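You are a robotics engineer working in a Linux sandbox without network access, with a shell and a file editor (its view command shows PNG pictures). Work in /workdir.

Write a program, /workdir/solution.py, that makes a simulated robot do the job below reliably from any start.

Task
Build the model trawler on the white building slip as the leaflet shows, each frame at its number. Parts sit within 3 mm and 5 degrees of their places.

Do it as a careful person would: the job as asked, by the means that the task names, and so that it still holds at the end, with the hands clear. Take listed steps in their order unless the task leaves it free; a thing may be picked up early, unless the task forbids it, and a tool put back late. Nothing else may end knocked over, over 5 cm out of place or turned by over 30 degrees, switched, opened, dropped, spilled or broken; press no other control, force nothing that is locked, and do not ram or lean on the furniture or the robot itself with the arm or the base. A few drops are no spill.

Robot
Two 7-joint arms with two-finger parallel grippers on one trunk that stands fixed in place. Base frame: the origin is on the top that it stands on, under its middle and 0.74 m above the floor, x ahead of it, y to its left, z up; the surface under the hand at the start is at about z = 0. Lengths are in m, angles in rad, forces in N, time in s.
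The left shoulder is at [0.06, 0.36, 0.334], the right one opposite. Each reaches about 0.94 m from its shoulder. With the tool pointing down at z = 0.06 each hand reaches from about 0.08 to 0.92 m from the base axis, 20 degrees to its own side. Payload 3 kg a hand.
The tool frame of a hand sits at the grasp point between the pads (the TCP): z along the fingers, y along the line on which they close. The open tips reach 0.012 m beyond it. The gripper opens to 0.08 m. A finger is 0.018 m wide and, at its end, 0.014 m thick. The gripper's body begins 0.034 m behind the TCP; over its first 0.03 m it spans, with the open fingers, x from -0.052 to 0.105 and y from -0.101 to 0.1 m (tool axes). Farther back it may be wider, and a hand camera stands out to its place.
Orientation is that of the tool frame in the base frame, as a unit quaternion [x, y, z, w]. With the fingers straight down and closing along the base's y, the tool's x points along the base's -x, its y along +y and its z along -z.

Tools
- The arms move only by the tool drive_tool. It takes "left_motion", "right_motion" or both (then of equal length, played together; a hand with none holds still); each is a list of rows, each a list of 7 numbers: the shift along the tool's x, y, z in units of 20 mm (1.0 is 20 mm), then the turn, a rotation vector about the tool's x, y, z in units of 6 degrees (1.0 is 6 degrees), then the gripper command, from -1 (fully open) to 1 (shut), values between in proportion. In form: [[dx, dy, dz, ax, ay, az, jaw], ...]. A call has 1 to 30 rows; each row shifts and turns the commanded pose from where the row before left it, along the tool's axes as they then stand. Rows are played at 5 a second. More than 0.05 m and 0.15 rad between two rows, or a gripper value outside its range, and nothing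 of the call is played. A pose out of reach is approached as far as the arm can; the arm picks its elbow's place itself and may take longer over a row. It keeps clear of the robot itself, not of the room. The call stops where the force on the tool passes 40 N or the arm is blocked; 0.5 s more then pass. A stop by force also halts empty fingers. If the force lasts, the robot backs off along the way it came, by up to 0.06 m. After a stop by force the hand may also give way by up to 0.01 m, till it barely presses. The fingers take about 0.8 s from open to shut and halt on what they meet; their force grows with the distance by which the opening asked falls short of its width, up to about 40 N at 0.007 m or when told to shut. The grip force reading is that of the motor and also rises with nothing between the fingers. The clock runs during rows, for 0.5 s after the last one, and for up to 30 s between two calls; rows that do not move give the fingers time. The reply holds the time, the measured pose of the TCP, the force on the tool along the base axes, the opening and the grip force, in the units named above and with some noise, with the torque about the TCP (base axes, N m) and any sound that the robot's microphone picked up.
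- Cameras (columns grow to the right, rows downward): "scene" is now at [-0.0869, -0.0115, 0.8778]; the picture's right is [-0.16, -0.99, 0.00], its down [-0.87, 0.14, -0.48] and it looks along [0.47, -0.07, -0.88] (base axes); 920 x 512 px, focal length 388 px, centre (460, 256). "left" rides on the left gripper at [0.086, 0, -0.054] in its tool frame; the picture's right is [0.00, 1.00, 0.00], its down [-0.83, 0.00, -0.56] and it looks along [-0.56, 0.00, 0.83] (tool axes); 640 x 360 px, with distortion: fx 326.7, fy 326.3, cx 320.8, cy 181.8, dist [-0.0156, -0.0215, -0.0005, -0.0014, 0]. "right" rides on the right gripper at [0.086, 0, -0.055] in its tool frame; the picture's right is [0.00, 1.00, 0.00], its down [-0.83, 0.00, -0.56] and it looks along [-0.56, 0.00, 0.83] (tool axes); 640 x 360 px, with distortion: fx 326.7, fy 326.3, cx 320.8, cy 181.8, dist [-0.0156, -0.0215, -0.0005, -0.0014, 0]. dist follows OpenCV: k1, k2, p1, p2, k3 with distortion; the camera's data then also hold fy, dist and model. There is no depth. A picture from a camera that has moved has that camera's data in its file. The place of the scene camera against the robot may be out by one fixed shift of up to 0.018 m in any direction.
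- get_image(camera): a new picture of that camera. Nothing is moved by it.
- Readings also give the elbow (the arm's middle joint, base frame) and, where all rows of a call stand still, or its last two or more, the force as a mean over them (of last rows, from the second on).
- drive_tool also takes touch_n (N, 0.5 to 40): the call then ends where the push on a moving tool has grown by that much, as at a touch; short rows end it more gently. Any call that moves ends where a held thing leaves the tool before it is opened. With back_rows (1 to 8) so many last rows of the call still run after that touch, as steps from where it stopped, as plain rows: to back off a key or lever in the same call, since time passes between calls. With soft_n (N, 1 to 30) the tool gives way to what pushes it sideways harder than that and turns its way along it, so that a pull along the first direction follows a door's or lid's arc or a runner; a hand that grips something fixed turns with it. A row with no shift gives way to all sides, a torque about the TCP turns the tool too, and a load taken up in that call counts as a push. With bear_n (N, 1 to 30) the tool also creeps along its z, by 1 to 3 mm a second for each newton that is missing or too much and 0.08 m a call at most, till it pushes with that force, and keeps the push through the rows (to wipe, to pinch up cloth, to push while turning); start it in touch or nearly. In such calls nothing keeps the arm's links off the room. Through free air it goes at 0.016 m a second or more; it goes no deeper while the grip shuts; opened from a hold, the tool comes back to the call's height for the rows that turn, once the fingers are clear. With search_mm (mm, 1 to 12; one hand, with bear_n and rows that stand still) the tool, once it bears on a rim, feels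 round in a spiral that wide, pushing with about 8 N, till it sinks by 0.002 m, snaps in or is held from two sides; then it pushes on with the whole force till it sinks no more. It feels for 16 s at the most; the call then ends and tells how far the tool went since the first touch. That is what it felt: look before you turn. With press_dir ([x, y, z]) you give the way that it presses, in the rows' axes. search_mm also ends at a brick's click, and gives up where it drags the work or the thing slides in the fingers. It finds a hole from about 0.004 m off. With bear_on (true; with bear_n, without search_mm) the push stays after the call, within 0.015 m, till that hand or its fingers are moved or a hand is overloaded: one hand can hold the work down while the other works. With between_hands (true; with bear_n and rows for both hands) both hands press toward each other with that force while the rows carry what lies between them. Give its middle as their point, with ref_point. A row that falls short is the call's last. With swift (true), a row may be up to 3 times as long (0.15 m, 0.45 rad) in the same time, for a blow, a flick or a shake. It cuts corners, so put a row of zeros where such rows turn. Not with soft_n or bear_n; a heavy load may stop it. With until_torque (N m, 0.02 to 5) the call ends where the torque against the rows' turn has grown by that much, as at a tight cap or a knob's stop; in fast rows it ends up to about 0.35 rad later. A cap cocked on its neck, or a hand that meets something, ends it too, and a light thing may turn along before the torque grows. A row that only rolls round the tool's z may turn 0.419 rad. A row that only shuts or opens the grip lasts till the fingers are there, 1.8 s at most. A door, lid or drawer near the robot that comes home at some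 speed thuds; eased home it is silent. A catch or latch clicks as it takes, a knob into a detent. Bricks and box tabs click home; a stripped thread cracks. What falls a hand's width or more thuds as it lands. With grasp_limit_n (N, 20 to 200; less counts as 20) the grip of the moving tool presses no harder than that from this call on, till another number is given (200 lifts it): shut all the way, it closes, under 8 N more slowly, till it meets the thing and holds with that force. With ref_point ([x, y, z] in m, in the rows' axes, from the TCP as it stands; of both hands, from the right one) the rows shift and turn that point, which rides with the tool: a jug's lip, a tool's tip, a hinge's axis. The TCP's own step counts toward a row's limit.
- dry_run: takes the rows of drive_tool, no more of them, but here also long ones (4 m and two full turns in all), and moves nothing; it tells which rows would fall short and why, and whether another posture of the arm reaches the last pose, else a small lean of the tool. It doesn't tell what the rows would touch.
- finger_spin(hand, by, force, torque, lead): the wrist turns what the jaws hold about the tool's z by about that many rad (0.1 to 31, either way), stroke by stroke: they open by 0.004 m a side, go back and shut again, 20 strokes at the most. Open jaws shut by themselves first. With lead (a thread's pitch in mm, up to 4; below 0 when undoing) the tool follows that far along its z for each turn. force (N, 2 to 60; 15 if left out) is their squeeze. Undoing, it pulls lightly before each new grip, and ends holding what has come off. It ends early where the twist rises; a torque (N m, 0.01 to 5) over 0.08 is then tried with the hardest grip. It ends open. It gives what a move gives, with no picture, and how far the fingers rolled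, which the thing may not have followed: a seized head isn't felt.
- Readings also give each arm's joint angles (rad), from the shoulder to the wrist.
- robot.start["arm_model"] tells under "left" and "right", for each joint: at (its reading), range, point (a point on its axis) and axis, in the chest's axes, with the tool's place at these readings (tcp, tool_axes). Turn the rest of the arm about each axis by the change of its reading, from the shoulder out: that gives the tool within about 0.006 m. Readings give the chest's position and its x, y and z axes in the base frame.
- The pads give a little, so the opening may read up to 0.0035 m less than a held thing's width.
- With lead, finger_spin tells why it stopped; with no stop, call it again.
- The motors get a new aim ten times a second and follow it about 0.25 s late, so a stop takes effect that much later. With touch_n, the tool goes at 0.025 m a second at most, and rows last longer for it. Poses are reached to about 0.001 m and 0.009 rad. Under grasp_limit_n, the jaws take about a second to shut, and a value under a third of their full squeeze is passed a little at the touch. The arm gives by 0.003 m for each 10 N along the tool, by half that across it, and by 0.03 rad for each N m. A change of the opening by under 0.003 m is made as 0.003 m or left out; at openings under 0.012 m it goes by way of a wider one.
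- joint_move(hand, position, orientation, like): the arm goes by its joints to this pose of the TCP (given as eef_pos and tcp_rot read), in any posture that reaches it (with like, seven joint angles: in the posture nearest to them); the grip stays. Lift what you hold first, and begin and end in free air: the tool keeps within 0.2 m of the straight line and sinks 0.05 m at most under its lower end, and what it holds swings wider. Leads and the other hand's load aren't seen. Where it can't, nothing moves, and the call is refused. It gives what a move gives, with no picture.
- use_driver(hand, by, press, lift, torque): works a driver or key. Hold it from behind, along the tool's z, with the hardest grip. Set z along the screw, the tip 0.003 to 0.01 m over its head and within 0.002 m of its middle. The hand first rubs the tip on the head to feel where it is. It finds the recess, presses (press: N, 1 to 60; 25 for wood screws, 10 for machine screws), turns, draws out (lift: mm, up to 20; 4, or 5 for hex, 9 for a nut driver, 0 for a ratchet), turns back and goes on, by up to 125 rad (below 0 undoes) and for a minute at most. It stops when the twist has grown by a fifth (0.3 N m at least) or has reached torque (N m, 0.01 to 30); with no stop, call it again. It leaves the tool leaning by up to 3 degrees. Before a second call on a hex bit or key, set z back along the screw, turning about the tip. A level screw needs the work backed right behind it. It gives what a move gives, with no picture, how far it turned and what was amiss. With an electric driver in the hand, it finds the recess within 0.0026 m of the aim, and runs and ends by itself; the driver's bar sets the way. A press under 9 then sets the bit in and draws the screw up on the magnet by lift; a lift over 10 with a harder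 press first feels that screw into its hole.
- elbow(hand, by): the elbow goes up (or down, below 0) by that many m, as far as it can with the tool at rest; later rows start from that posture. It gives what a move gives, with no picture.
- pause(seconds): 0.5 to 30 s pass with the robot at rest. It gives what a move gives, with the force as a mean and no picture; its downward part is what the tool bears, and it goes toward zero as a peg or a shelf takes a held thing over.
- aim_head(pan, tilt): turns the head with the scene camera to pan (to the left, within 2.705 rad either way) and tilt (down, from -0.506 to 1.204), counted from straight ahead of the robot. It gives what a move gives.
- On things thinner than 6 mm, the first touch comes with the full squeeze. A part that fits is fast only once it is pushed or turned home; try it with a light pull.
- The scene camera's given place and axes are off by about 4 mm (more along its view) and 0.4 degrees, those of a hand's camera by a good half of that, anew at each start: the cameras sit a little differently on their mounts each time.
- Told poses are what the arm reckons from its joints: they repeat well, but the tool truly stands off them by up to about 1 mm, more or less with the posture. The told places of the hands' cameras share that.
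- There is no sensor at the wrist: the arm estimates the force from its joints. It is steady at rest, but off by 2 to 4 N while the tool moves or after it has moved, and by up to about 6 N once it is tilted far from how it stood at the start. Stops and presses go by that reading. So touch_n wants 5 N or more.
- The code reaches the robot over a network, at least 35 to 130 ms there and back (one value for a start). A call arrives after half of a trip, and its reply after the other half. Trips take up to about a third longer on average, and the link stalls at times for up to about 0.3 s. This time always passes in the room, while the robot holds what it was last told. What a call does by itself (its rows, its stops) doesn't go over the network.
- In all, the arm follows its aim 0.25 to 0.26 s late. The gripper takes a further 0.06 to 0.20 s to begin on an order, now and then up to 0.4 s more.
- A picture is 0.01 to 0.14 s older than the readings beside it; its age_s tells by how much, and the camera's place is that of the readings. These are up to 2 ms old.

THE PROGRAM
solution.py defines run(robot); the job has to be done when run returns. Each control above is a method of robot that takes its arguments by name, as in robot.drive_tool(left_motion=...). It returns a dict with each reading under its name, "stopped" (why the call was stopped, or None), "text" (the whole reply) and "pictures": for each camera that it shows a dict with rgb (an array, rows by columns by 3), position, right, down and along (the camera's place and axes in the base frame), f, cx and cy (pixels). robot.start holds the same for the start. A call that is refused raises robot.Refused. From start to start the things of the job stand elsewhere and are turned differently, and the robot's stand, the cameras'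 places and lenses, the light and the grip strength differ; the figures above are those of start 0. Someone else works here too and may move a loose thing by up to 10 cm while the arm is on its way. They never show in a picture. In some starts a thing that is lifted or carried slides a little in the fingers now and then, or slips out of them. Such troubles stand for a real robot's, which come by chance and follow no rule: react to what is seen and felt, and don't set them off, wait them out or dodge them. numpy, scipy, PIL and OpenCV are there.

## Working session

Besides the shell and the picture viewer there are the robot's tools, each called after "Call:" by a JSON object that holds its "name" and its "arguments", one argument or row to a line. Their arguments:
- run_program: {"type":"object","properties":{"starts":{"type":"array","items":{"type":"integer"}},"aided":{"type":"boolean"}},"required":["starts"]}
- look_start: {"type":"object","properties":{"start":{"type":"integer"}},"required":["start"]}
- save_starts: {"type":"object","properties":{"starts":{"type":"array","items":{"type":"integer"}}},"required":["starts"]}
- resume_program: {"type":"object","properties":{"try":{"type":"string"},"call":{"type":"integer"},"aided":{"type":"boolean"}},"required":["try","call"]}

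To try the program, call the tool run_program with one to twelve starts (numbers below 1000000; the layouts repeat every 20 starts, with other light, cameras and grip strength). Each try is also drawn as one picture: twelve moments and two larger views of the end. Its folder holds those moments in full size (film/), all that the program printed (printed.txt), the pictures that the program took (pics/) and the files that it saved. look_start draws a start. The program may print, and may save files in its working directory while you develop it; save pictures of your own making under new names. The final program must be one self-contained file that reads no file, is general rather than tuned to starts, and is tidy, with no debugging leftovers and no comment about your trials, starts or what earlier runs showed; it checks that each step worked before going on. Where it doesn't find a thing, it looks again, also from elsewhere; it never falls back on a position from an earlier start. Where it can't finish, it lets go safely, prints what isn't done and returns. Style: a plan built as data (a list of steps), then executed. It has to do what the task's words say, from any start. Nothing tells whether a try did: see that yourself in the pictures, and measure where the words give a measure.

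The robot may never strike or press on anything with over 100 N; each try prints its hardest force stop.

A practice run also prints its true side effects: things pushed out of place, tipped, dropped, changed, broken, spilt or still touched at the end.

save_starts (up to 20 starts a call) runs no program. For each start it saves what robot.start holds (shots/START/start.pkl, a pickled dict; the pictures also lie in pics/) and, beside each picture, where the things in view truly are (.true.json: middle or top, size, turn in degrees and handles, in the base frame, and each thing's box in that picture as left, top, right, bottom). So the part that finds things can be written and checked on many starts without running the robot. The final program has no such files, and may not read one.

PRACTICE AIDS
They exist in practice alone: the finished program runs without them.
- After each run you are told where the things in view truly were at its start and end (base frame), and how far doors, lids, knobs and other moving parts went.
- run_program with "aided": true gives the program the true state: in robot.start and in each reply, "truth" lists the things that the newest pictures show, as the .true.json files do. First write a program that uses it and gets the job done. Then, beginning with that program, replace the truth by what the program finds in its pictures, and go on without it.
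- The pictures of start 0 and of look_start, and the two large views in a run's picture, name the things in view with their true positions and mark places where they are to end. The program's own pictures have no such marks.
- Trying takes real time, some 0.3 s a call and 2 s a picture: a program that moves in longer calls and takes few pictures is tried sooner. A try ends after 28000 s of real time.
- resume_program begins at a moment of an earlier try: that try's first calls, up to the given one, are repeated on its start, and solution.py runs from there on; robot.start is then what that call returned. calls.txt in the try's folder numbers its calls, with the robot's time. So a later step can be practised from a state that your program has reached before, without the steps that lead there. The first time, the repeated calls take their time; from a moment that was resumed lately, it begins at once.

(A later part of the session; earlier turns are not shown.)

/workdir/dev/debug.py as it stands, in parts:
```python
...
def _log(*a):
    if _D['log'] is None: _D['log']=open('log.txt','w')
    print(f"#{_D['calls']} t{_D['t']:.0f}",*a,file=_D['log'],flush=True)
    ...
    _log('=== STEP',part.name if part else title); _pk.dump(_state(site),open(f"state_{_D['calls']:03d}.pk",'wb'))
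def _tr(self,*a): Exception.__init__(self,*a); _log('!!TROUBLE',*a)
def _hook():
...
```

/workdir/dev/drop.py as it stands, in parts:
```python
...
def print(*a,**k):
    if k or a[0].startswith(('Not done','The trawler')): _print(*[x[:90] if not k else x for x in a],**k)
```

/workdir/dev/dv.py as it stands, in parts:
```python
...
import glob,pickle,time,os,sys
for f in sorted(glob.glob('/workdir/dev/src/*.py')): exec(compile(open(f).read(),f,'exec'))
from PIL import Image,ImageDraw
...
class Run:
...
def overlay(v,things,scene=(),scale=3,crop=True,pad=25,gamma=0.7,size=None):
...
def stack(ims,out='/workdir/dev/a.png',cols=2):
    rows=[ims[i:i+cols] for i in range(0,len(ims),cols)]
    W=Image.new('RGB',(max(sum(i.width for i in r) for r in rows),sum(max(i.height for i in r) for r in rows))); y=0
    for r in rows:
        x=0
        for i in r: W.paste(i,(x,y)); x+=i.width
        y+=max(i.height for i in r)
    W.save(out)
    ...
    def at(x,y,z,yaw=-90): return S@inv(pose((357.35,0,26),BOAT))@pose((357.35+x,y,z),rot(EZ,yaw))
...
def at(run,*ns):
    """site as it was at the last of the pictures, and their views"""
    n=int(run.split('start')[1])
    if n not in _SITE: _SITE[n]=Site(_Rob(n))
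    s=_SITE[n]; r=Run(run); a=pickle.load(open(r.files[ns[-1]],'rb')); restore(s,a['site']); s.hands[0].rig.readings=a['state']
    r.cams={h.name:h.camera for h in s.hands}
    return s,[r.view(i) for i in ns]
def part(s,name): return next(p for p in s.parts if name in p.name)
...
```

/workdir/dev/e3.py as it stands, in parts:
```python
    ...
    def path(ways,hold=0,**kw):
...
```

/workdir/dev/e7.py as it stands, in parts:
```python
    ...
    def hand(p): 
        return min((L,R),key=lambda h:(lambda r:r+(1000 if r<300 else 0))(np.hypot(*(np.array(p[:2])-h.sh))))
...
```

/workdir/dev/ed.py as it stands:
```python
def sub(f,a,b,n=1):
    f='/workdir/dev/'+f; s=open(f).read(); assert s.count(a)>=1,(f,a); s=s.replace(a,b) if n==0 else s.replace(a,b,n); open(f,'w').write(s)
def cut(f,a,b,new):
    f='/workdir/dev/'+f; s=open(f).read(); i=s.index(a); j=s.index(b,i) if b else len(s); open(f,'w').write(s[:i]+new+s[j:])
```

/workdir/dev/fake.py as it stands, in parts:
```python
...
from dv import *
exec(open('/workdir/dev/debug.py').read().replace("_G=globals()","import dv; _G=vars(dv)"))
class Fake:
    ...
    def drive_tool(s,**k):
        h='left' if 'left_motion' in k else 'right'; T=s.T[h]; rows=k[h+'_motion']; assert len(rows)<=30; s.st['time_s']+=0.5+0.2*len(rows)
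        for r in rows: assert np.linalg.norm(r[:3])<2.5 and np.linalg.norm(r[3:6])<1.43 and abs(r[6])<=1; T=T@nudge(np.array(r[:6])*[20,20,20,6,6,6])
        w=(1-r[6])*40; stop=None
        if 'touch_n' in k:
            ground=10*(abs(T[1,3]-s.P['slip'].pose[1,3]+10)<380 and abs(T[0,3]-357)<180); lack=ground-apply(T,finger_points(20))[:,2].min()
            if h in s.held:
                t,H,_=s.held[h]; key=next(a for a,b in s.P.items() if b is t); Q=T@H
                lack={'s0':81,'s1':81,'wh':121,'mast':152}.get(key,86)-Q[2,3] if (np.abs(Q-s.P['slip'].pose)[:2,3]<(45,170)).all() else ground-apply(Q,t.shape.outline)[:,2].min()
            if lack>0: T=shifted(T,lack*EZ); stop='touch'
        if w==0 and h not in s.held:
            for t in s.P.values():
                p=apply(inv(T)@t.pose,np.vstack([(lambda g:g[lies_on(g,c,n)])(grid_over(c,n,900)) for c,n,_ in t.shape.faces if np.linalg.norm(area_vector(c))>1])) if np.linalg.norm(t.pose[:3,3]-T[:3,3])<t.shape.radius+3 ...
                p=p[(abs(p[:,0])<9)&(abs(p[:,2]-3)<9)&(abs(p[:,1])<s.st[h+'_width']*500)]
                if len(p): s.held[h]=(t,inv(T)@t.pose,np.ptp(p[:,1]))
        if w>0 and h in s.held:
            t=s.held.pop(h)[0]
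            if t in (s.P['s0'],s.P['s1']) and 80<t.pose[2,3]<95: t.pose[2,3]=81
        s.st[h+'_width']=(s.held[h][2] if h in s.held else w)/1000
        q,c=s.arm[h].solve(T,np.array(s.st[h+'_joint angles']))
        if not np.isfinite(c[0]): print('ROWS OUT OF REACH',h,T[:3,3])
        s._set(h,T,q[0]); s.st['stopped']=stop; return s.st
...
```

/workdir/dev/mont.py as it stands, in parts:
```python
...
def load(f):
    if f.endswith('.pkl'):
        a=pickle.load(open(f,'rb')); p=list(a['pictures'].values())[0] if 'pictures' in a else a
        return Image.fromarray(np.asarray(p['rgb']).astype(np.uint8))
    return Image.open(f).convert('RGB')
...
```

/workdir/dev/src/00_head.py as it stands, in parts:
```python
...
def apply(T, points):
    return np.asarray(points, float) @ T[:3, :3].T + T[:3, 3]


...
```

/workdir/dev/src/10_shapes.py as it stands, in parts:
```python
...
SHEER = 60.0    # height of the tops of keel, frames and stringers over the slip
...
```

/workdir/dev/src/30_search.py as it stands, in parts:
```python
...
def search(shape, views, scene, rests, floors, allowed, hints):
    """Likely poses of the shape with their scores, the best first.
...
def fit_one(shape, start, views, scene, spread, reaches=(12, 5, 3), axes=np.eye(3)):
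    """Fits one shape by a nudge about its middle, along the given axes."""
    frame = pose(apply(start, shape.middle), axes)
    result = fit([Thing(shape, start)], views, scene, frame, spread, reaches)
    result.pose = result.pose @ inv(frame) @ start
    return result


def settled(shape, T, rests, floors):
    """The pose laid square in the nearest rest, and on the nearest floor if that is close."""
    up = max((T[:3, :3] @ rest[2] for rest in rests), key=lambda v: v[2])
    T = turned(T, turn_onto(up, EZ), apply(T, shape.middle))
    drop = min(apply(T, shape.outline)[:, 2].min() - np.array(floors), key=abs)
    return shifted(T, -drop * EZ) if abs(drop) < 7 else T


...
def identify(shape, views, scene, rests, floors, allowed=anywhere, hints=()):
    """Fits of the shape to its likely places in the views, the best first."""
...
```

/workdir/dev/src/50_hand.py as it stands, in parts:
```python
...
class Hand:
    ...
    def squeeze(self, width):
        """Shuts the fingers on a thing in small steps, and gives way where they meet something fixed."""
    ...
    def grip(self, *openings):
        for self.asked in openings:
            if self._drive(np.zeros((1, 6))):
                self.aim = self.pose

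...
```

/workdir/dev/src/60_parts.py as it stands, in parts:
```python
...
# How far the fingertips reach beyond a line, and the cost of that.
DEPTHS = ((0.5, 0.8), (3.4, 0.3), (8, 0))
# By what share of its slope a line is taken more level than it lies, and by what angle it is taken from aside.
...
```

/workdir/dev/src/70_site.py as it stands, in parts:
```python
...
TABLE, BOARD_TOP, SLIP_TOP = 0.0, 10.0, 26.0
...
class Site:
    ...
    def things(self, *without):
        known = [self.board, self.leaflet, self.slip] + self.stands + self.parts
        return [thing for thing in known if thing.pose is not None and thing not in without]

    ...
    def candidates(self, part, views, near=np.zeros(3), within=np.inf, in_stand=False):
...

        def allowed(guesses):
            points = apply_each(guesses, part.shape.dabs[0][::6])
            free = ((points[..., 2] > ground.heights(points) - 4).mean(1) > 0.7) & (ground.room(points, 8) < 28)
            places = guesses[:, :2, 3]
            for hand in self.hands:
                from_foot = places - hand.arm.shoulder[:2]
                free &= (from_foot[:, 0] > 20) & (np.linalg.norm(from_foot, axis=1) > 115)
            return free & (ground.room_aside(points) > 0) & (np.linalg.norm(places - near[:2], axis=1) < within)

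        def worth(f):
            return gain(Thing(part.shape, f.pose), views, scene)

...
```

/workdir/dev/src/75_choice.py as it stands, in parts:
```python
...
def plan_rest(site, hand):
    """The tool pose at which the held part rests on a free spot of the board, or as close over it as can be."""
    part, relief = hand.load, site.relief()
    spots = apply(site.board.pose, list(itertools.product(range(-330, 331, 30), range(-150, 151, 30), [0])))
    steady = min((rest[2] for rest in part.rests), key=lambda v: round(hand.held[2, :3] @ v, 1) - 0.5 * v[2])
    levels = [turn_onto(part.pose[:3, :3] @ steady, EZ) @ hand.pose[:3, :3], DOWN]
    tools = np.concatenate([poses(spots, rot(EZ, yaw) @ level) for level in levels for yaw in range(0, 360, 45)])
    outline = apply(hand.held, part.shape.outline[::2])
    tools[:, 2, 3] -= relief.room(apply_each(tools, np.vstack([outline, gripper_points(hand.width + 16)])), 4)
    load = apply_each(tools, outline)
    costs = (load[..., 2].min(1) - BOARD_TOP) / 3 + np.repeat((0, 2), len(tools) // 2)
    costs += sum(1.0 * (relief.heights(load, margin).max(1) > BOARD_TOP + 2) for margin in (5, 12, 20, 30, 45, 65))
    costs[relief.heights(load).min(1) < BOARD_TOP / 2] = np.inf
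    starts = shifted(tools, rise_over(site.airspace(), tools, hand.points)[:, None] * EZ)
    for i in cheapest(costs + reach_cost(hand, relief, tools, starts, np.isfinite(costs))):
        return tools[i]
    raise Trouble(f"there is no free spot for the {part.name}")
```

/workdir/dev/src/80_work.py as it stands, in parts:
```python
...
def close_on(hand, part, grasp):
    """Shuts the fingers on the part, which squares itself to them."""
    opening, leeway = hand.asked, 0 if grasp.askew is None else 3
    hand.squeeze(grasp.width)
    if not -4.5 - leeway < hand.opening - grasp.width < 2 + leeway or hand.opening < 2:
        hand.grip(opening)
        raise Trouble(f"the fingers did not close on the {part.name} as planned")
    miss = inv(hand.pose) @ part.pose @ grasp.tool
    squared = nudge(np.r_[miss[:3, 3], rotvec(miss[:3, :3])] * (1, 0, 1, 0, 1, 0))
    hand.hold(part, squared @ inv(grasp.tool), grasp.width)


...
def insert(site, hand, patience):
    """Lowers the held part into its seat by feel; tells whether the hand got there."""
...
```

```bash
cd /workdir; cat > dev/sl.sh <<'EOF'
#!/bin/bash
# short log: sl.sh run [from] [to]
tr -s ' ' < /workdir/runs/$1/log.txt | awk -v a=${2:-0} -v b=${3:-99999} '{c=substr($1,2)+0} c>=a&&c<=b' | grep -v " [jd] [lr] \|check_board\|FIT slip\|FIT hull\|RELAY\|examine" | awk '/ grip /{g=$0;next} {if(g)print g; g=""; print}' | sed 's/TRUE keel.*//; s/\[ /[/g; s/ \]/]/g' | cut -c1-${4:-170}
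EOF
chmod +x dev/sl.sh; dev/sl.sh 025_start20 | grep -v "dT\|FIT\|PLAN_PUT"
```

```text
#99 t0 === STEP frame 4
#101 t195 grip (80.0,) 79.5 0.0 F [-0.9 1. -2.3]
#104 t198 PLAN frame 4 [417.2 -279.7 60.2] yaw 179.7 tilt 0.1 right at [0. -17. -5.] x [-0. 1. 0.] z [0. 0. -1.] w 4 cost 0.85 open 30.0
#107 t206 grip (np.float64(30.0),) 30.5 0.2 F [-1.1 -1.1 0.3]
#108 t206 SNAP 2 right reach_for TRUE frame 4 d[-0.2 -0.3 -0.2] yaw 0.0 tilt 0 
#121 t231 grip (50,) 50.3 0.1 F [-0.9 -1. 1.4]
#121 t231 !!TROUBLE test drop
#121 t231 === STEP frame 4
#124 t237 grip (80.0,) 80.0 0.0 F [-1.9 0.7 -0.5]
#131 t246 IDENT frame 4 1.0s s0.47 m0.99 n406 [463.9 -264.5 14.] yaw -87.3 tilt 90.0 | s0.46 m0.99 n404 [463.5 -263.9 12.1] yaw -36.5 tilt 90.0 | s0.45 m0.99 n395 [463.4 
#131 t246 PLAN frame 4 [463.9 -264.5 14.] yaw -87.3 tilt 90.0 right at [10.7 -30. -24.] x [0.21 0.98 -0.] z [-0.98 0.21 0.] w 48 cost 3.33 hold skew 18 open 66.0
#133 t255 grip (np.float64(66.0),) 66.0 0.1 F [-1.6 -0.5 2.]
#134 t255 SNAP 7 right reach_for TRUE frame 4 d[-0.2 0.5 -2.] yaw 48.0 tilt 90 
#146 t272 grip (np.float64(66.0),) 66.3 0.0 F [-1.5 -1.2 1.7]
#146 t272 !!TROUBLE the fingers did not close on the frame 4 as planned
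#146 t272 === STEP frame 4
#149 t278 grip (80.0,) 80.0 0.1 F [0.2 0.2 2.5]
#156 t286 IDENT frame 4 0.8s s0.48 m1.00 n380 [472.6 -268.3 12.1] yaw -59.0 tilt 90.0 | s0.41 m0.99 n379 [472.5 -268.3 12.1] yaw 144.2 tilt 90.0 | s0.46 m0.99 n344 [472.5
#156 t286 PLAN frame 4 [472.6 -268.3 12.1] yaw -59.0 tilt 90.0 right at [-13.6 20. -24.] x [-0.21 -0.98 0.] z [0.98 -0.21 0.] w 48 cost 3.58 hold skew 18 grounded open 66
#158 t292 grip (np.float64(66.0),) 66.0 0.0 F [-2.8 0.3 1.2]
#159 t292 SNAP 12 right reach_for TRUE frame 4 d[-0.3 0.7 -0.1] yaw 56.0 tilt 90 
#171 t308 grip (np.float64(34.5),) 50.1 37.7 F [-3.6 4.7 2.5]
#172 t311 >> hand_over
#173 t314 !!TROUBLE the frame 4 slipped out of the fingers
#173 t314 === STEP frame 4
#176 t318 grip (80.0,) 79.6 0.1 F [-0.3 -0.3 1.3]
#187 t331 IDENT frame 4 1.0s s0.54 m1.00 n369 [473.4 -154.5 16.7] yaw 33.7 tilt 84.7 | s0.52 m1.00 n381 [473.4 -154.5 16.6] yaw -147.1 tilt 85.0 | s0.52 m1.00 n385 [473.4
#187 t331 PLAN frame 4 [473.4 -154.5 16.7] yaw 33.7 tilt 84.7 right at [-11.98 -30.68 -24.] x [-0.06 1. 0.] z [1. 0.06 0.] w 48 cost 3.53 hold skew 18 grounded open 74.0
#189 t340 grip (np.float64(74.0),) 73.6 0.0 F [-3.1 0.6 0.7]
#190 t340 SNAP 17 right reach_for TRUE frame 4 d[-0.3 0.2 0.6] yaw -154.0 tilt 87 
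#204 t360 grip (np.float64(35.5),) 46.2 38.9 F [0.5 1.5 0.4]
#205 t362 >> hand_over
#207 t366 grip (80.0,) 79.5 0.1 F [0.2 1.6 -1.3]
#210 t370 SNAP 18 right hand_over TRUE frame 4 d[-6. -2.7 3.6] yaw -59.0 tilt 40 
#211 t370 SNAP 19 left hand_over TRUE frame 4 d[-6. -2.7 3.6] yaw -59.0 tilt 40 
#211 t370 LOAD 2 s0.26 m0.73 n532 merit 0.22 off 2.2 d [0.44 -0.57 1.08] [-0.12 0.98 -0.04]
#211 t370 LOAD 2 s0.62 m0.98 n569 merit 0.62 off 7.5 d [-5.11 -3.12 3.21] [1.06 1.21 1.11]
#211 t370 MEASURE_LOAD True
#212 t373 grip (24.0,) 24.0 0.1 F [0.4 3.7 -0.7]
#220 t385 grip (60,) 60.2 0.0 F [-2.5 -1.6 4.1]
#225 t396 SNAP 20 left seat TRUE frame 4 d[-0.2 -0.1 -0.4] yaw 90.0 tilt 0 
#225 t396 LOAD 1 s0.95 m0.99 n245 merit 0.94 off 0.5 d [0.31 0.05 0.18] [-0.03 0.11 0.09]
#225 t396 LOAD 1 s0.97 m0.99 n245 merit 0.96 off 0.5 d [0.3 0.04 0.16] [-0.04 0.16 0.1]
#225 t396 SITS_AS_GRIPPED True
#228 t422 dS l [379.2 -10. 80.9] err [0. 0. 0.] [0. 0. 0.] F [0. 2.9 5.8] w4.0 
#230 t424 INSERT True
#230 t424 >> let_go
#232 t426 grip (np.float64(28.0),) 28.0 0.1 F [-0.2 2.1 -0.8]
#234 t428 SNAP 21 left seat TRUE frame 4 d[-0.7 -0.4 0.2] yaw 90.0 tilt 0 
#234 t428 IS_SEATED True
#234 t428 === STEP frame 5
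#234 t428 PLAN frame 5 [296.7 261.3 60.] yaw -0.1 tilt 0.0 right at [0. 17. -5.] x [0. -1. 0.] z [0. 0. -1.] w 4 cost 0.85 open 30.0
#239 t440 grip (np.float64(30.0),) 30.2 0.1 F [-1. 0.5 2.6]
#240 t440 SNAP 22 right reach_for TRUE frame 5 d[0.3 -1.3 -0.] yaw 0.0 tilt 0 
#249 t452 grip (0,) 3.5 39.8 F [-0.7 -1.4 0.2]
#250 t455 !!TROUBLE joint_move was refused: it found no way there; nothing moved
#259 t469 grip (50,) 50.2 0.1 F [-0.7 0.9 1.7]
#259 t469 !!TROUBLE test drop
#259 t469 === STEP frame 5
#262 t475 grip (80.0,) 80.0 0.0 F [-0.8 1.5 -1.1]
#265 t478 !!TROUBLE joint_move was refused: it found no way there; nothing moved
#273 t491 !!TROUBLE joint_move was refused: it found no way there; nothing moved
#277 t495 IDENT frame 5 0.7s s0.59 m0.83 n413 [253.2 277.9 12.1] yaw -152.3 tilt 90.0 | s0.54 m0.83 n416 [252.9 277.9 13.8] yaw -24.7 tilt 90.0 | s0.48 m0.84 n405 [252.9 
#277 t495 PLAN frame 5 [253.2 277.9 12.1] yaw -152.3 tilt 90.0 right at [-12. -20. -24.] x [-0. 1. 0.] z [1. 0. 0.] w 48 cost 3.10 hold skew 18 grounded open 74.0
#278 t500 !!TROUBLE joint_move was refused: it found no way there; nothing moved
#284 t507 grip (np.float64(74.0),) 74.0 0.1 F [-0.5 0. 1.1]
#285 t507 SNAP 27 right reach_for TRUE frame 5 d[-0.5 0.1 -0.1] yaw 55.0 tilt 90 
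#299 t526 grip (np.float64(35.5),) 46.8 38.8 F [-1. 0.4 2.8]
#300 t530 >> hand_over
#300 t530 !!TROUBLE the frame 5 has to be laid down and taken anew
#300 t530 === STEP frame 5
#300 t530 >> set_down
#300 t530 !!TROUBLE joint_move was refused: it found no way there; nothing moved
#308 t548 grip (80.0,) 79.8 0.1 F [-1.5 -0.6 1.3]
#315 t557 IDENT frame 5 1.0s s0.59 m0.74 n407 [250.7 295.2 13.8] yaw -9.7 tilt 90.0 | s0.54 m0.77 n407 [250.2 295.2 12.1] yaw -7.0 tilt 90.0 | s0.51 m0.76 n407 [250. 295.
#315 t557 PLAN frame 5 [250.7 295.2 13.8] yaw -9.7 tilt 90.0 right at [13.6 -20. -24.] x [0.21 0.98 -0.] z [-0.98 0.21 0.] w 48 cost 3.58 hold skew 18 grounded open 74.0
#317 t571 grip (np.float64(74.0),) 73.8 0.1 F [-2.2 0.6 1.7]
#318 t571 SNAP 32 right reach_for TRUE frame 5 d[-0.6 0.8 -1.8] yaw 56.0 tilt 90 
#332 t589 grip (np.float64(35.5),) 46.2 39.0 F [-0.9 0.5 1.9]
#333 t592 >> hand_over
#335 t601 grip (80.0,) 79.5 0.1 F [-0.9 1.9 -1.2]
#338 t604 SNAP 33 right hand_over TRUE frame 5 d[9.3 -0.2 -2.7] yaw -84.0 tilt 56 
#339 t604 SNAP 34 left hand_over TRUE frame 5 d[9.3 -0.2 -2.7] yaw -84.0 tilt 56 
#339 t604 LOAD 2 s0.31 m0.54 n558 merit 0.23 off 2.2 d [-0.09 1.11 -1.7] [-0.05 -0.25 -0.18]
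#339 t604 LOAD 2 s0.72 m0.89 n544 merit 0.68 off 9.9 d [9.16 -0.29 -2.94] [-0.58 -0.55 -0.99]
#339 t604 MEASURE_LOAD True
#340 t606 grip (24.0,) 23.7 0.0 F [-1. 2.3 -0.4]
#348 t619 grip (60,) 60.1 0.0 F [-1.1 -1.2 1.2]
#352 t626 SNAP 35 left seat TRUE frame 5 d[-0.8 -0.6 0.2] yaw -90.0 tilt 0 
#352 t626 LOAD 1 s0.94 m0.99 n231 merit 0.93 off 1.5 d [-0.11 0.1 1.23] [-0.01 0.32 0.04]
#352 t626 LOAD 1 s0.95 m0.99 n230 merit 0.95 off 1.4 d [-0.05 0.1 1.37] [-0.01 0.08 0.04]
#352 t626 SITS_AS_GRIPPED True
#354 t634 INSERT True
#354 t634 >> let_go
#356 t636 grip (np.float64(28.0),) 28.0 0.1 F [-0.5 0.9 -1.]
#358 t638 SNAP 36 left seat TRUE frame 5 d[-0.4 -0.3 0.1] yaw -90.0 tilt 0 
#358 t638 IS_SEATED True
#358 t638 === STEP clear_hands
```

```bash
cd /workdir; tr -s ' ' < runs/025_start20/log.txt | grep -E "^#(13[5-9]|14[0-6]|16[2-9]|17[01]) " | grep grip | awk '{print $1,$4,$5,$6}' | sed 's/(np.float64//; s/,)//' | tr '\n' ';'; echo; grep RELAY runs/025_start20/log.txt | tr -s ' '| cut -c1-150; grep -n "floors" dev/src/*.py | cut -c1-170
```

```text
#136 (62.5) 62.0 0.0;#137 (59.0) 59.0 0.0;#138 (55.5) 56.0 0.5;#139 (52.0) 52.0 0.0;#140 (48.5) 48.2 0.1;#142 (45.0) 45.3 0.4;#143 (41.5) 41.3 0.5;#144 (38.0) 38.3 0.1;#145 (34.5) 34.3 0.0;#146 (66.0) 66.3 0.0;#163 (62.5) 62.0 0.1;#164 (59.0) 59.0 0.1;#165 (55.5) 55.2 0.7;#166 (52.0) 50.6 33.4;#167 (48.5) 50.7 20.5;#168 (45.0) 50.6 23.5;#169 (41.5) 50.1 38.2;#170 (38.0) 50.1 38.2;#171 (34.5) 50.1 37.7;
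#131 t246 RELAY (np.int64(1), 'at [ 0. 30. -5.] x [ 0. -0.98 0.21] z [ 0. -0.21 -0.98] w 4 cost 1.98 ', array([ -0.01, 0.95, 0.3 , 384.37, -0.54, -0.2
#156 t286 RELAY (np.int64(1), 'at [ 0. -20. -5.] x [-0. 0.91 0.41] z [ 0. 0.41 -0.91] w 4 cost 1.96 ', array([ -0. , -0.99, 0.11, 381.61, 0.53, 0.09, 
#172 t311 RELAY (np.int64(1), 'at [ 0. -20. -5.] x [-0. 0.91 0.41] z [ 0. 0.41 -0.91] w 4 cost 1.96 ', array([ -0. , -0.99, 0.11, 381.62, 0.53, 0.09, 
#187 t331 RELAY (np.int64(1), 'at [ 0. 20. -5.] x [ 0. -0.91 0.41] z [ 0. -0.41 -0.91] w 4 cost 1.96 ', array([ -0.41, -0.9 , 0.15, 374.88, 0.76, -0.2
#205 t362 RELAY (np.int64(1), 'at [ 0. 20. -5.] x [ 0. -0.91 0.41] z [ 0. -0.41 -0.91] w 4 cost 1.96 ', array([ -0.41, -0.9 , 0.15, 375.11, 0.76, -0.2
#277 t495 RELAY []
#300 t530 RELAY []
#315 t557 RELAY (np.int64(1), 'at [ 0. 20. -5.] x [ 0. -0.91 0.41] z [ 0. -0.41 -0.91] w 4 cost 1.96 ', array([ 0.06, 0.98, 0.18, 382.25, -0.58, -0.12
#333 t592 RELAY (np.int64(1), 'at [ 0. 20. -5.] x [ 0. -0.91 0.41] z [ 0. -0.41 -0.91] w 4 cost 1.96 ', array([ 0.06, 0.98, 0.18, 382.39, -0.58, -0.12
dev/src/30_search.py:55:    def guesses(self, count, rests, floors):
dev/src/30_search.py:75:            heights = RNG.choice(floors, n) + anchors[:, 2] - (R[:, 2] @ self.shape.table[0].T).min(1)
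dev/src/30_search.py:112:def search(shape, views, scene, rests, floors, allowed, hints):
dev/src/30_search.py:115:    It lies in one of the `rests`, turned any way, with its lowest point at one of the heights `floors`.
dev/src/30_search.py:118:    seeds = [g for e in evidence for g in e.guesses(9000 // len(views), rests, floors)]
dev/src/30_search.py:125:        sunk = np.maximum(min(floors) - 3 - (guesses[:, 2, :3] @ shape.dabs[0][::4].T).min(1) - guesses[:, 2, 3], 0)
dev/src/30_search.py:149:def settled(shape, T, rests, floors):
dev/src/30_search.py:153:    drop = min(apply(T, shape.outline)[:, 2].min() - np.array(floors), key=abs)
dev/src/30_search.py:161:def identify(shape, views, scene, rests, floors, allowed=anywhere, hints=()):
dev/src/30_search.py:163:    guesses = search(shape, views, scene, rests, floors, allowed, hints)
dev/src/30_search.py:170:        best = fit_one(shape, settled(shape, guess, rests, floors), near, scene, (slack, slack, 0.4, 0.3, 0.3, 4))
dev/src/70_site.py:143:        rests, floors, hints = part.rests, [TABLE, BOARD_TOP, BOARD_TOP, BOARD_TOP + part.perch], list(part.leads)
dev/src/70_site.py:145:            rests, floors = rests[:1], floors[-1:]
dev/src/70_site.py:147:            floors += [SLIP_TOP, SLIP_TOP + SHEER, SLIP_TOP + apply(part.seat, part.shape.outline)[:, 2].min()]
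dev/src/70_site.py:162:        found = [f for f in identify(part.shape, views, scene, rests, floors, allowed, hints)[:3] if worth(f) > 0.2]
```

```bash
cd /workdir/dev; cat > /tmp/e1.py <<'EOF'
import sys; sys.path.insert(0,'/workdir/dev')
from ed import *
sub('src/60_parts.py',"DEPTHS = ((0.5, 0.8), (3.4, 0.3), (8, 0))","DEPTHS = ((0.5, 0.6), (8, 0))")
f='src/30_search.py'
sub(f,"""allowed=anywhere, hints=()):
    \"\"\"Fits of the shape to its likely places in the views, the best first.\"\"\"
    guesses = search(shape, views, scene, rests, floors, allowed, hints)""","""allowed=anywhere, hints=(), perches=()):
    \"\"\"Fits of the shape to its likely places in the views, the best first. Perches are floors for it upright only.\"\"\"
    guesses = search(shape, views, scene, rests, [*floors, *perches], allowed, hints)""")
sub(f,"""        best = fit_one(shape, settled(shape, guess, rests, floors), near, scene, (slack, slack, 0.4, 0.3, 0.3, 4))
""","""        start = settled(shape, guess, rests, [*floors, *perches] if guess[2, 2] > 0.9 else floors)
        best = fit_one(shape, start, near, scene, (slack, slack, 0.4, 0.3, 0.3, 4))
""")
f='src/70_site.py'
cut(f,"        rests, floors, hints = part.rests","        def allowed(guesses):\n            points",'''        rests, floors, perches, hints = part.rests, [TABLE, BOARD_TOP, BOARD_TOP], [BOARD_TOP + part.perch], part.leads
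        if in_stand:
            rests, floors = rests[:1], perches
        elif part.pose is not None:
            floors += [SLIP_TOP, SLIP_TOP + SHEER]
            perches += [SLIP_TOP + apply(part.seat, part.shape.outline)[:, 2].min()]
            hints = [part.pose, self.hull @ part.seat] + [s.pose for s in self.stands if s.shape is part.stand]

''')
sub(f,"""        found = [f for f in identify(part.shape, views, scene, rests, floors, allowed, hints)[:3] if worth(f) > 0.2]
""","""        found = identify(part.shape, views, scene, rests, floors, allowed, hints, perches)
        found = [f for f in found[:3] if worth(f) > 0.2]
""")
f='src/80_work.py'
cut(f,"    opening, leeway = hand.asked","        hand.grip(opening)\n        raise",'''    opening = hand.asked
    hand.squeeze(grasp.width)
    for _ in range(2):
        if hand.opening > grasp.width + 0.7:    # it is wedged aslant
            hand.grip(min(hand.opening + 5, opening))
            hand.squeeze(grasp.width)
    if not max(grasp.width - 4.5, 2) < hand.opening < grasp.width + 2:
''')
sub('src/75_choice.py',"""    costs = (load[..., 2].min(1) - BOARD_TOP) / 3 + np.repeat((0, 2), len(tools) // 2)
""","""    costs = (load[..., 2].min(1) - BOARD_TOP) / 3 + np.repeat((0, 2), len(tools) // 2)
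    costs += np.maximum(-hand.side * tools[:, 1, 3], 0) / 150
""")
sub('fake.py',"if w==0 and h not in s.held:","if w<s.st[h+'_width']*1000-1 and h not in s.held:")
sub('fake.py',"if len(p): s.held[h]","if len(p) and np.ptp(p[:,1])>w: s.held[h]")
sub('fake.py',"if w>0 and h in s.held:","if h in s.held and w>s.held[h][2]:")
sub('fake.py',"s.st[h+'_width']*500)]\n","s.st[h+'_width']*500+4)]\n")
sub('debug.py',"_log('!!TROUBLE',*a)","_log('refused' if 'refused' in a[0] else '!!TROUBLE',*a)")
EOF
python3 /tmp/e1.py; export OMP_NUM_THREADS=1 OPENBLAS_NUM_THREADS=1; python3 fake.py 3 > /tmp/a 2>&1 & python3 -c "
from dv import *
s,vs=at('016_start41',42,43,44)
stack([overlay(v,[s.slip]+s.stands,s.things(s.slip,*s.stands),scale=1.2,crop=False) for v in vs],cols=2)
"; wait; cat /tmp/a; grep -c TROUBLE /tmp/fake3/log.txt; tr -s ' ' < ../runs/016_start41/log.txt | grep -A45 "SNAP 42 " | cut -c1-170
```

```text
The trawler is built.
88.06582951545715 465.47405474233585
0
#137 t271 SNAP 42 right inspect_load TRUE keel d[-0.4 0.1 1. ] yaw -90.0 tilt 0
#138 t271 SNAP 43 left inspect_load TRUE keel d[-0.4 0.1 1. ] yaw -90.0 tilt 0
#138 t271 FIT hull s0.13 m0.22 n1400 d [-0. 0.05 -0. 0. -0. -0. ] [357.3 -0.3 25.8] yaw -90.0 tilt 0.1
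#138 t271 FIT hull s0.35 m0.23 n1400 d [-0.63 2.47 0.02 0. -0. -0.02] [359.7 0.3 25.8] yaw -90.0 tilt 0.1
#138 t271 LOAD 2 s0.68 m0.98 n505 merit 0.67 off 2.2 d [ 0.73 -1.51 0.34] [-0.11 0.2 0.19]
#138 t271 LOAD 2 s0.69 m0.98 n520 merit 0.68 off 2.4 d [ 0.43 -1.76 0.04] [0.31 0.16 0.38]
#138 t271 MEASURE_LOAD True
#138 t271 PLAN_PUT 44.0
#139 t275 j r [ 411.3 -220.8 444.4] err [-0.5 -0.6 -0.2] [-0.1 -0.1 -0.2] F [ 0. -3.1 -0.6] w80.0 
#140 t277 j r [ 330.2 -350. 639. ] err [-0.1 -0.1 -0.1] [ 0.2 -0.2 0.1] F [ 1.2 -1.8 0.1] w80.0 
#141 t277 j l [357.3 -8.8 124.4] err [ 0.3 0.1 -0.3] [0.2 0.1 0.1] F [0.3 1.3 0.7] w4.0 
#142 t277 SNAP 44 left seat TRUE keel d[-0.6 -0.3 1.1] yaw -90.0 tilt 0
#142 t277 FIT slip s0.07 m0.14 n376 d [ 0. 0.28 0. -0. 0. -0.01] [357.5 -0.3 25.8] yaw -90.0 tilt 0.1
#143 t280 dT l [357.3 -8.8 89.5] err [ 0.1 0. -0.5] [0.2 0.3 0.1] F [ 0.6 -0.5 1.4] w4.0 
#144 t281 dT l [357.3 -8.8 73. ] err [ 0.4 -0.5 0.9] [-0. 0.2 0.1] F [0. 0.9 5.7] w4.0 
#144 t281 INSERT True
#144 t281 >> let_go
#145 t282 d l [357.3 -9.3 74.8] err [ 0.3 0.1 -0. ] [0.2 0.2 0.1] F [0.7 0.5 0.7] w4.0 
#146 t284 grip (np.float64(44.0),) 44.0 0.1 F [0.6 0.5 0.7]
#147 t285 d l [357.3 -9.3 109.8] err [-0.2 0.2 -0. ] [0.2 0.1 0.1] F [ 0. 0.3 -1.3] w44.0 
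#148 t285 SNAP 45 left seat TRUE keel d[-38.3 -0.1 -37.3] yaw -90.0 tilt 104
#148 t285 FIT slip s0.03 m0.09 n441 d [-0. 0.04 0. -0. -0. -0. ] [357.3 -0.3 25.8] yaw -90.0 tilt 0.1
#148 t285 FIT keel s0.19 m0.63 n264 d [-0. -0.19 -0.01 4.9 -0. -0.04] [357.1 -0.3 25.8] yaw -90.1 tilt 4.8
#148 t285 FIT keel s0.08 m0.28 n203 d [-1.38 0.38 -0.17 -0.5 -1.01 -0.41] [355.9 -17.5 59.1] yaw -0.4 tilt 1.1
#148 t285 IS_SEATED False
#149 t287 j l [357.3 -11.6 155.4] err [-0.1 -0.2 0.7] [-0.1 -0. 0.2] F [-0.2 0. -1.1] w44.0 
#150 t288 grip (80.0,) 80.0 0.0 F [-0.1 0.1 -0.9]
#151 t288 SNAP 46 left confirm TRUE keel d[-38.3 -0.1 -37.3] yaw -90.0 tilt 104
#152 t291 j l [351.2 -16.2 155.4] err [ 0. 0.1 -0.4] [-0.1 0.2 0. ] F [0.6 0.5 0. ] w80.0 
#153 t291 SNAP 47 left confirm TRUE keel d[-38.3 -0.1 -37.3] yaw -90.0 tilt 104
#153 t291 FIT slip s0.03 m0.06 n1127 d [-0.02 -0.02 -0.01 -0. 0. -0. ] [357.2 -0.3 25.8] yaw -90.0 tilt 0.1
#153 t291 FIT keel s0.08 m0.13 n815 d [-0. -0.19 -0. 5.32 -0. 0. ] [357. -0.3 25.8] yaw -90.0 tilt 5.3
#153 t291 FIT keel s0.09 m0.13 n820 d [-0.3 -0.04 0. -1.04 -0.22 3.23] [357. -17.9 59.3] yaw 3.2 tilt 1.1
#153 t291 IS_SEATED False
#153 t291 !!TROUBLE the keel does not sit in its place
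#153 t291 === STEP keel
#154 t293 j l [313.7 11.3 191.9] err [-0.3 0.1 -0.5] [-0.1 -0. -0.1] F [ 0.5 0. -0.1] w80.0 
#155 t293 SNAP 48 left check_board TRUE keel d[-38.3 -0.1 -37.3] yaw -90.0 tilt 104
#156 t297 j l [389.1 31.6 191.9] err [-0.2 -0.1 -0.1] [-0.1 0.1 -0. ] F [-1.4 -0.2 1.1] w80.0 
#157 t297 SNAP 49 left check_board TRUE keel d[-38.3 -0.1 -37.3] yaw -90.0 tilt 104
#157 t297 FIT hull s0.18 m0.21 n1400 d [-0.03 0.09 -0. 0. 0. 0.01] [357.3 -0.3 25.8] yaw -90.0 tilt 0.1
#157 t297 FIT hull s0.38 m0.22 n1400 d [-0.47 2.52 -0.01 0. 0. -0.11] [359.8 0.1 25.8] yaw -90.1 tilt 0.1
#157 t297 FIT slip s0.10 m0.09 n1307 d [-0.06 -0.01 -0. 0. 0. 0.01] [357.2 -0.3 25.8] yaw -90.0 tilt 0.1
#158 t299 j l [388.4 13.2 223.3] err [-0.3 -0.1 0.2] [-0. 0.1 0.1] F [ 0.3 0.3 -1.4] w80.0 
#159 t299 SNAP 50 left examine TRUE keel d[-38.3 -0.1 -37.3] yaw -90.0 tilt 104
#160 t302 j l [335.3 20.2 223.3] err [ 0.1 -0. -0.1] [-0.1 -0. 0.2] F [1.2 0.3 0.2] w80.0 
```

View /workdir/dev/a.png

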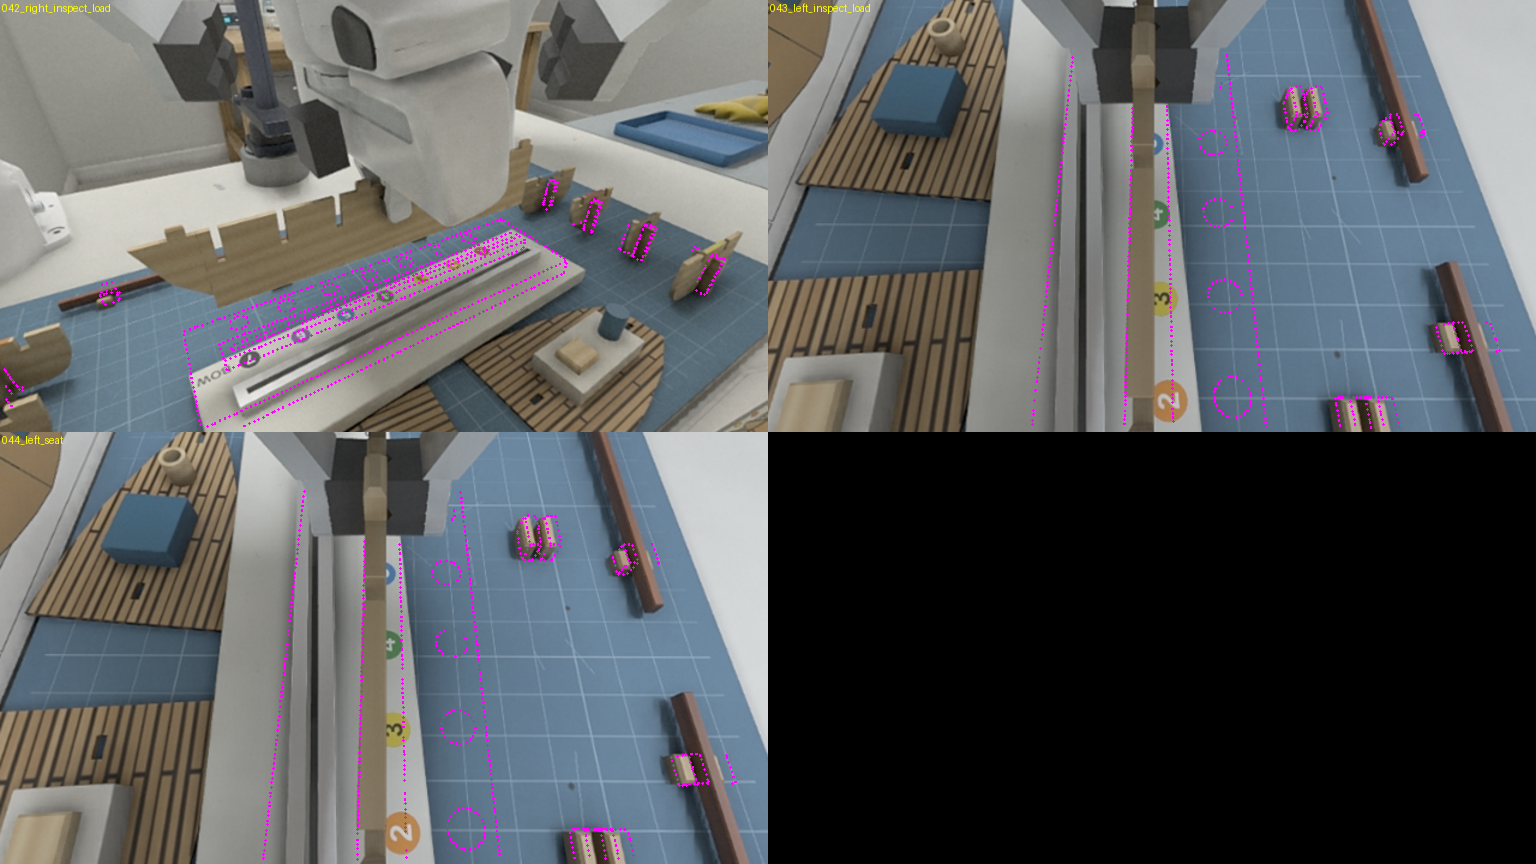

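```bash
cd /workdir; python3 - <<'EOF'
import glob,re
bad=[];n=0; low=[]
for f in sorted(glob.glob('runs/01[45]_*/log.txt')):
    step='';fits=[];why=''
    for l in open(f):
        if '=== STEP' in l: step=l.split('STEP')[1].strip()
        if 'SNAP' in l: fits=[]; why=l.split()[3]
        m=re.search(r'FIT (.*) s(\S+) m(\S+) n(\d+)',l)
        if m: fits.append((m[1],float(m[2]),float(m[3]),int(m[4])))
        if 'INSERT' in l:
            n+=1; best=max((min(s/0.42,m/0.48) for _,s,m,k in fits if k>=30),default=0)
            if best<1.25: print(f.split('/')[1],why,step,fits,l.split()[-1])
print(n)
EOF
grep -h "is not where" runs/01[3-6]_*/log.txt | cut -d' ' -f4- | sort | uniq -c
```

```text
267
      2 the frame 3 is not where it was
      2 the frame 7 is not where it was
      1 the starboard stringer is not where it was
```

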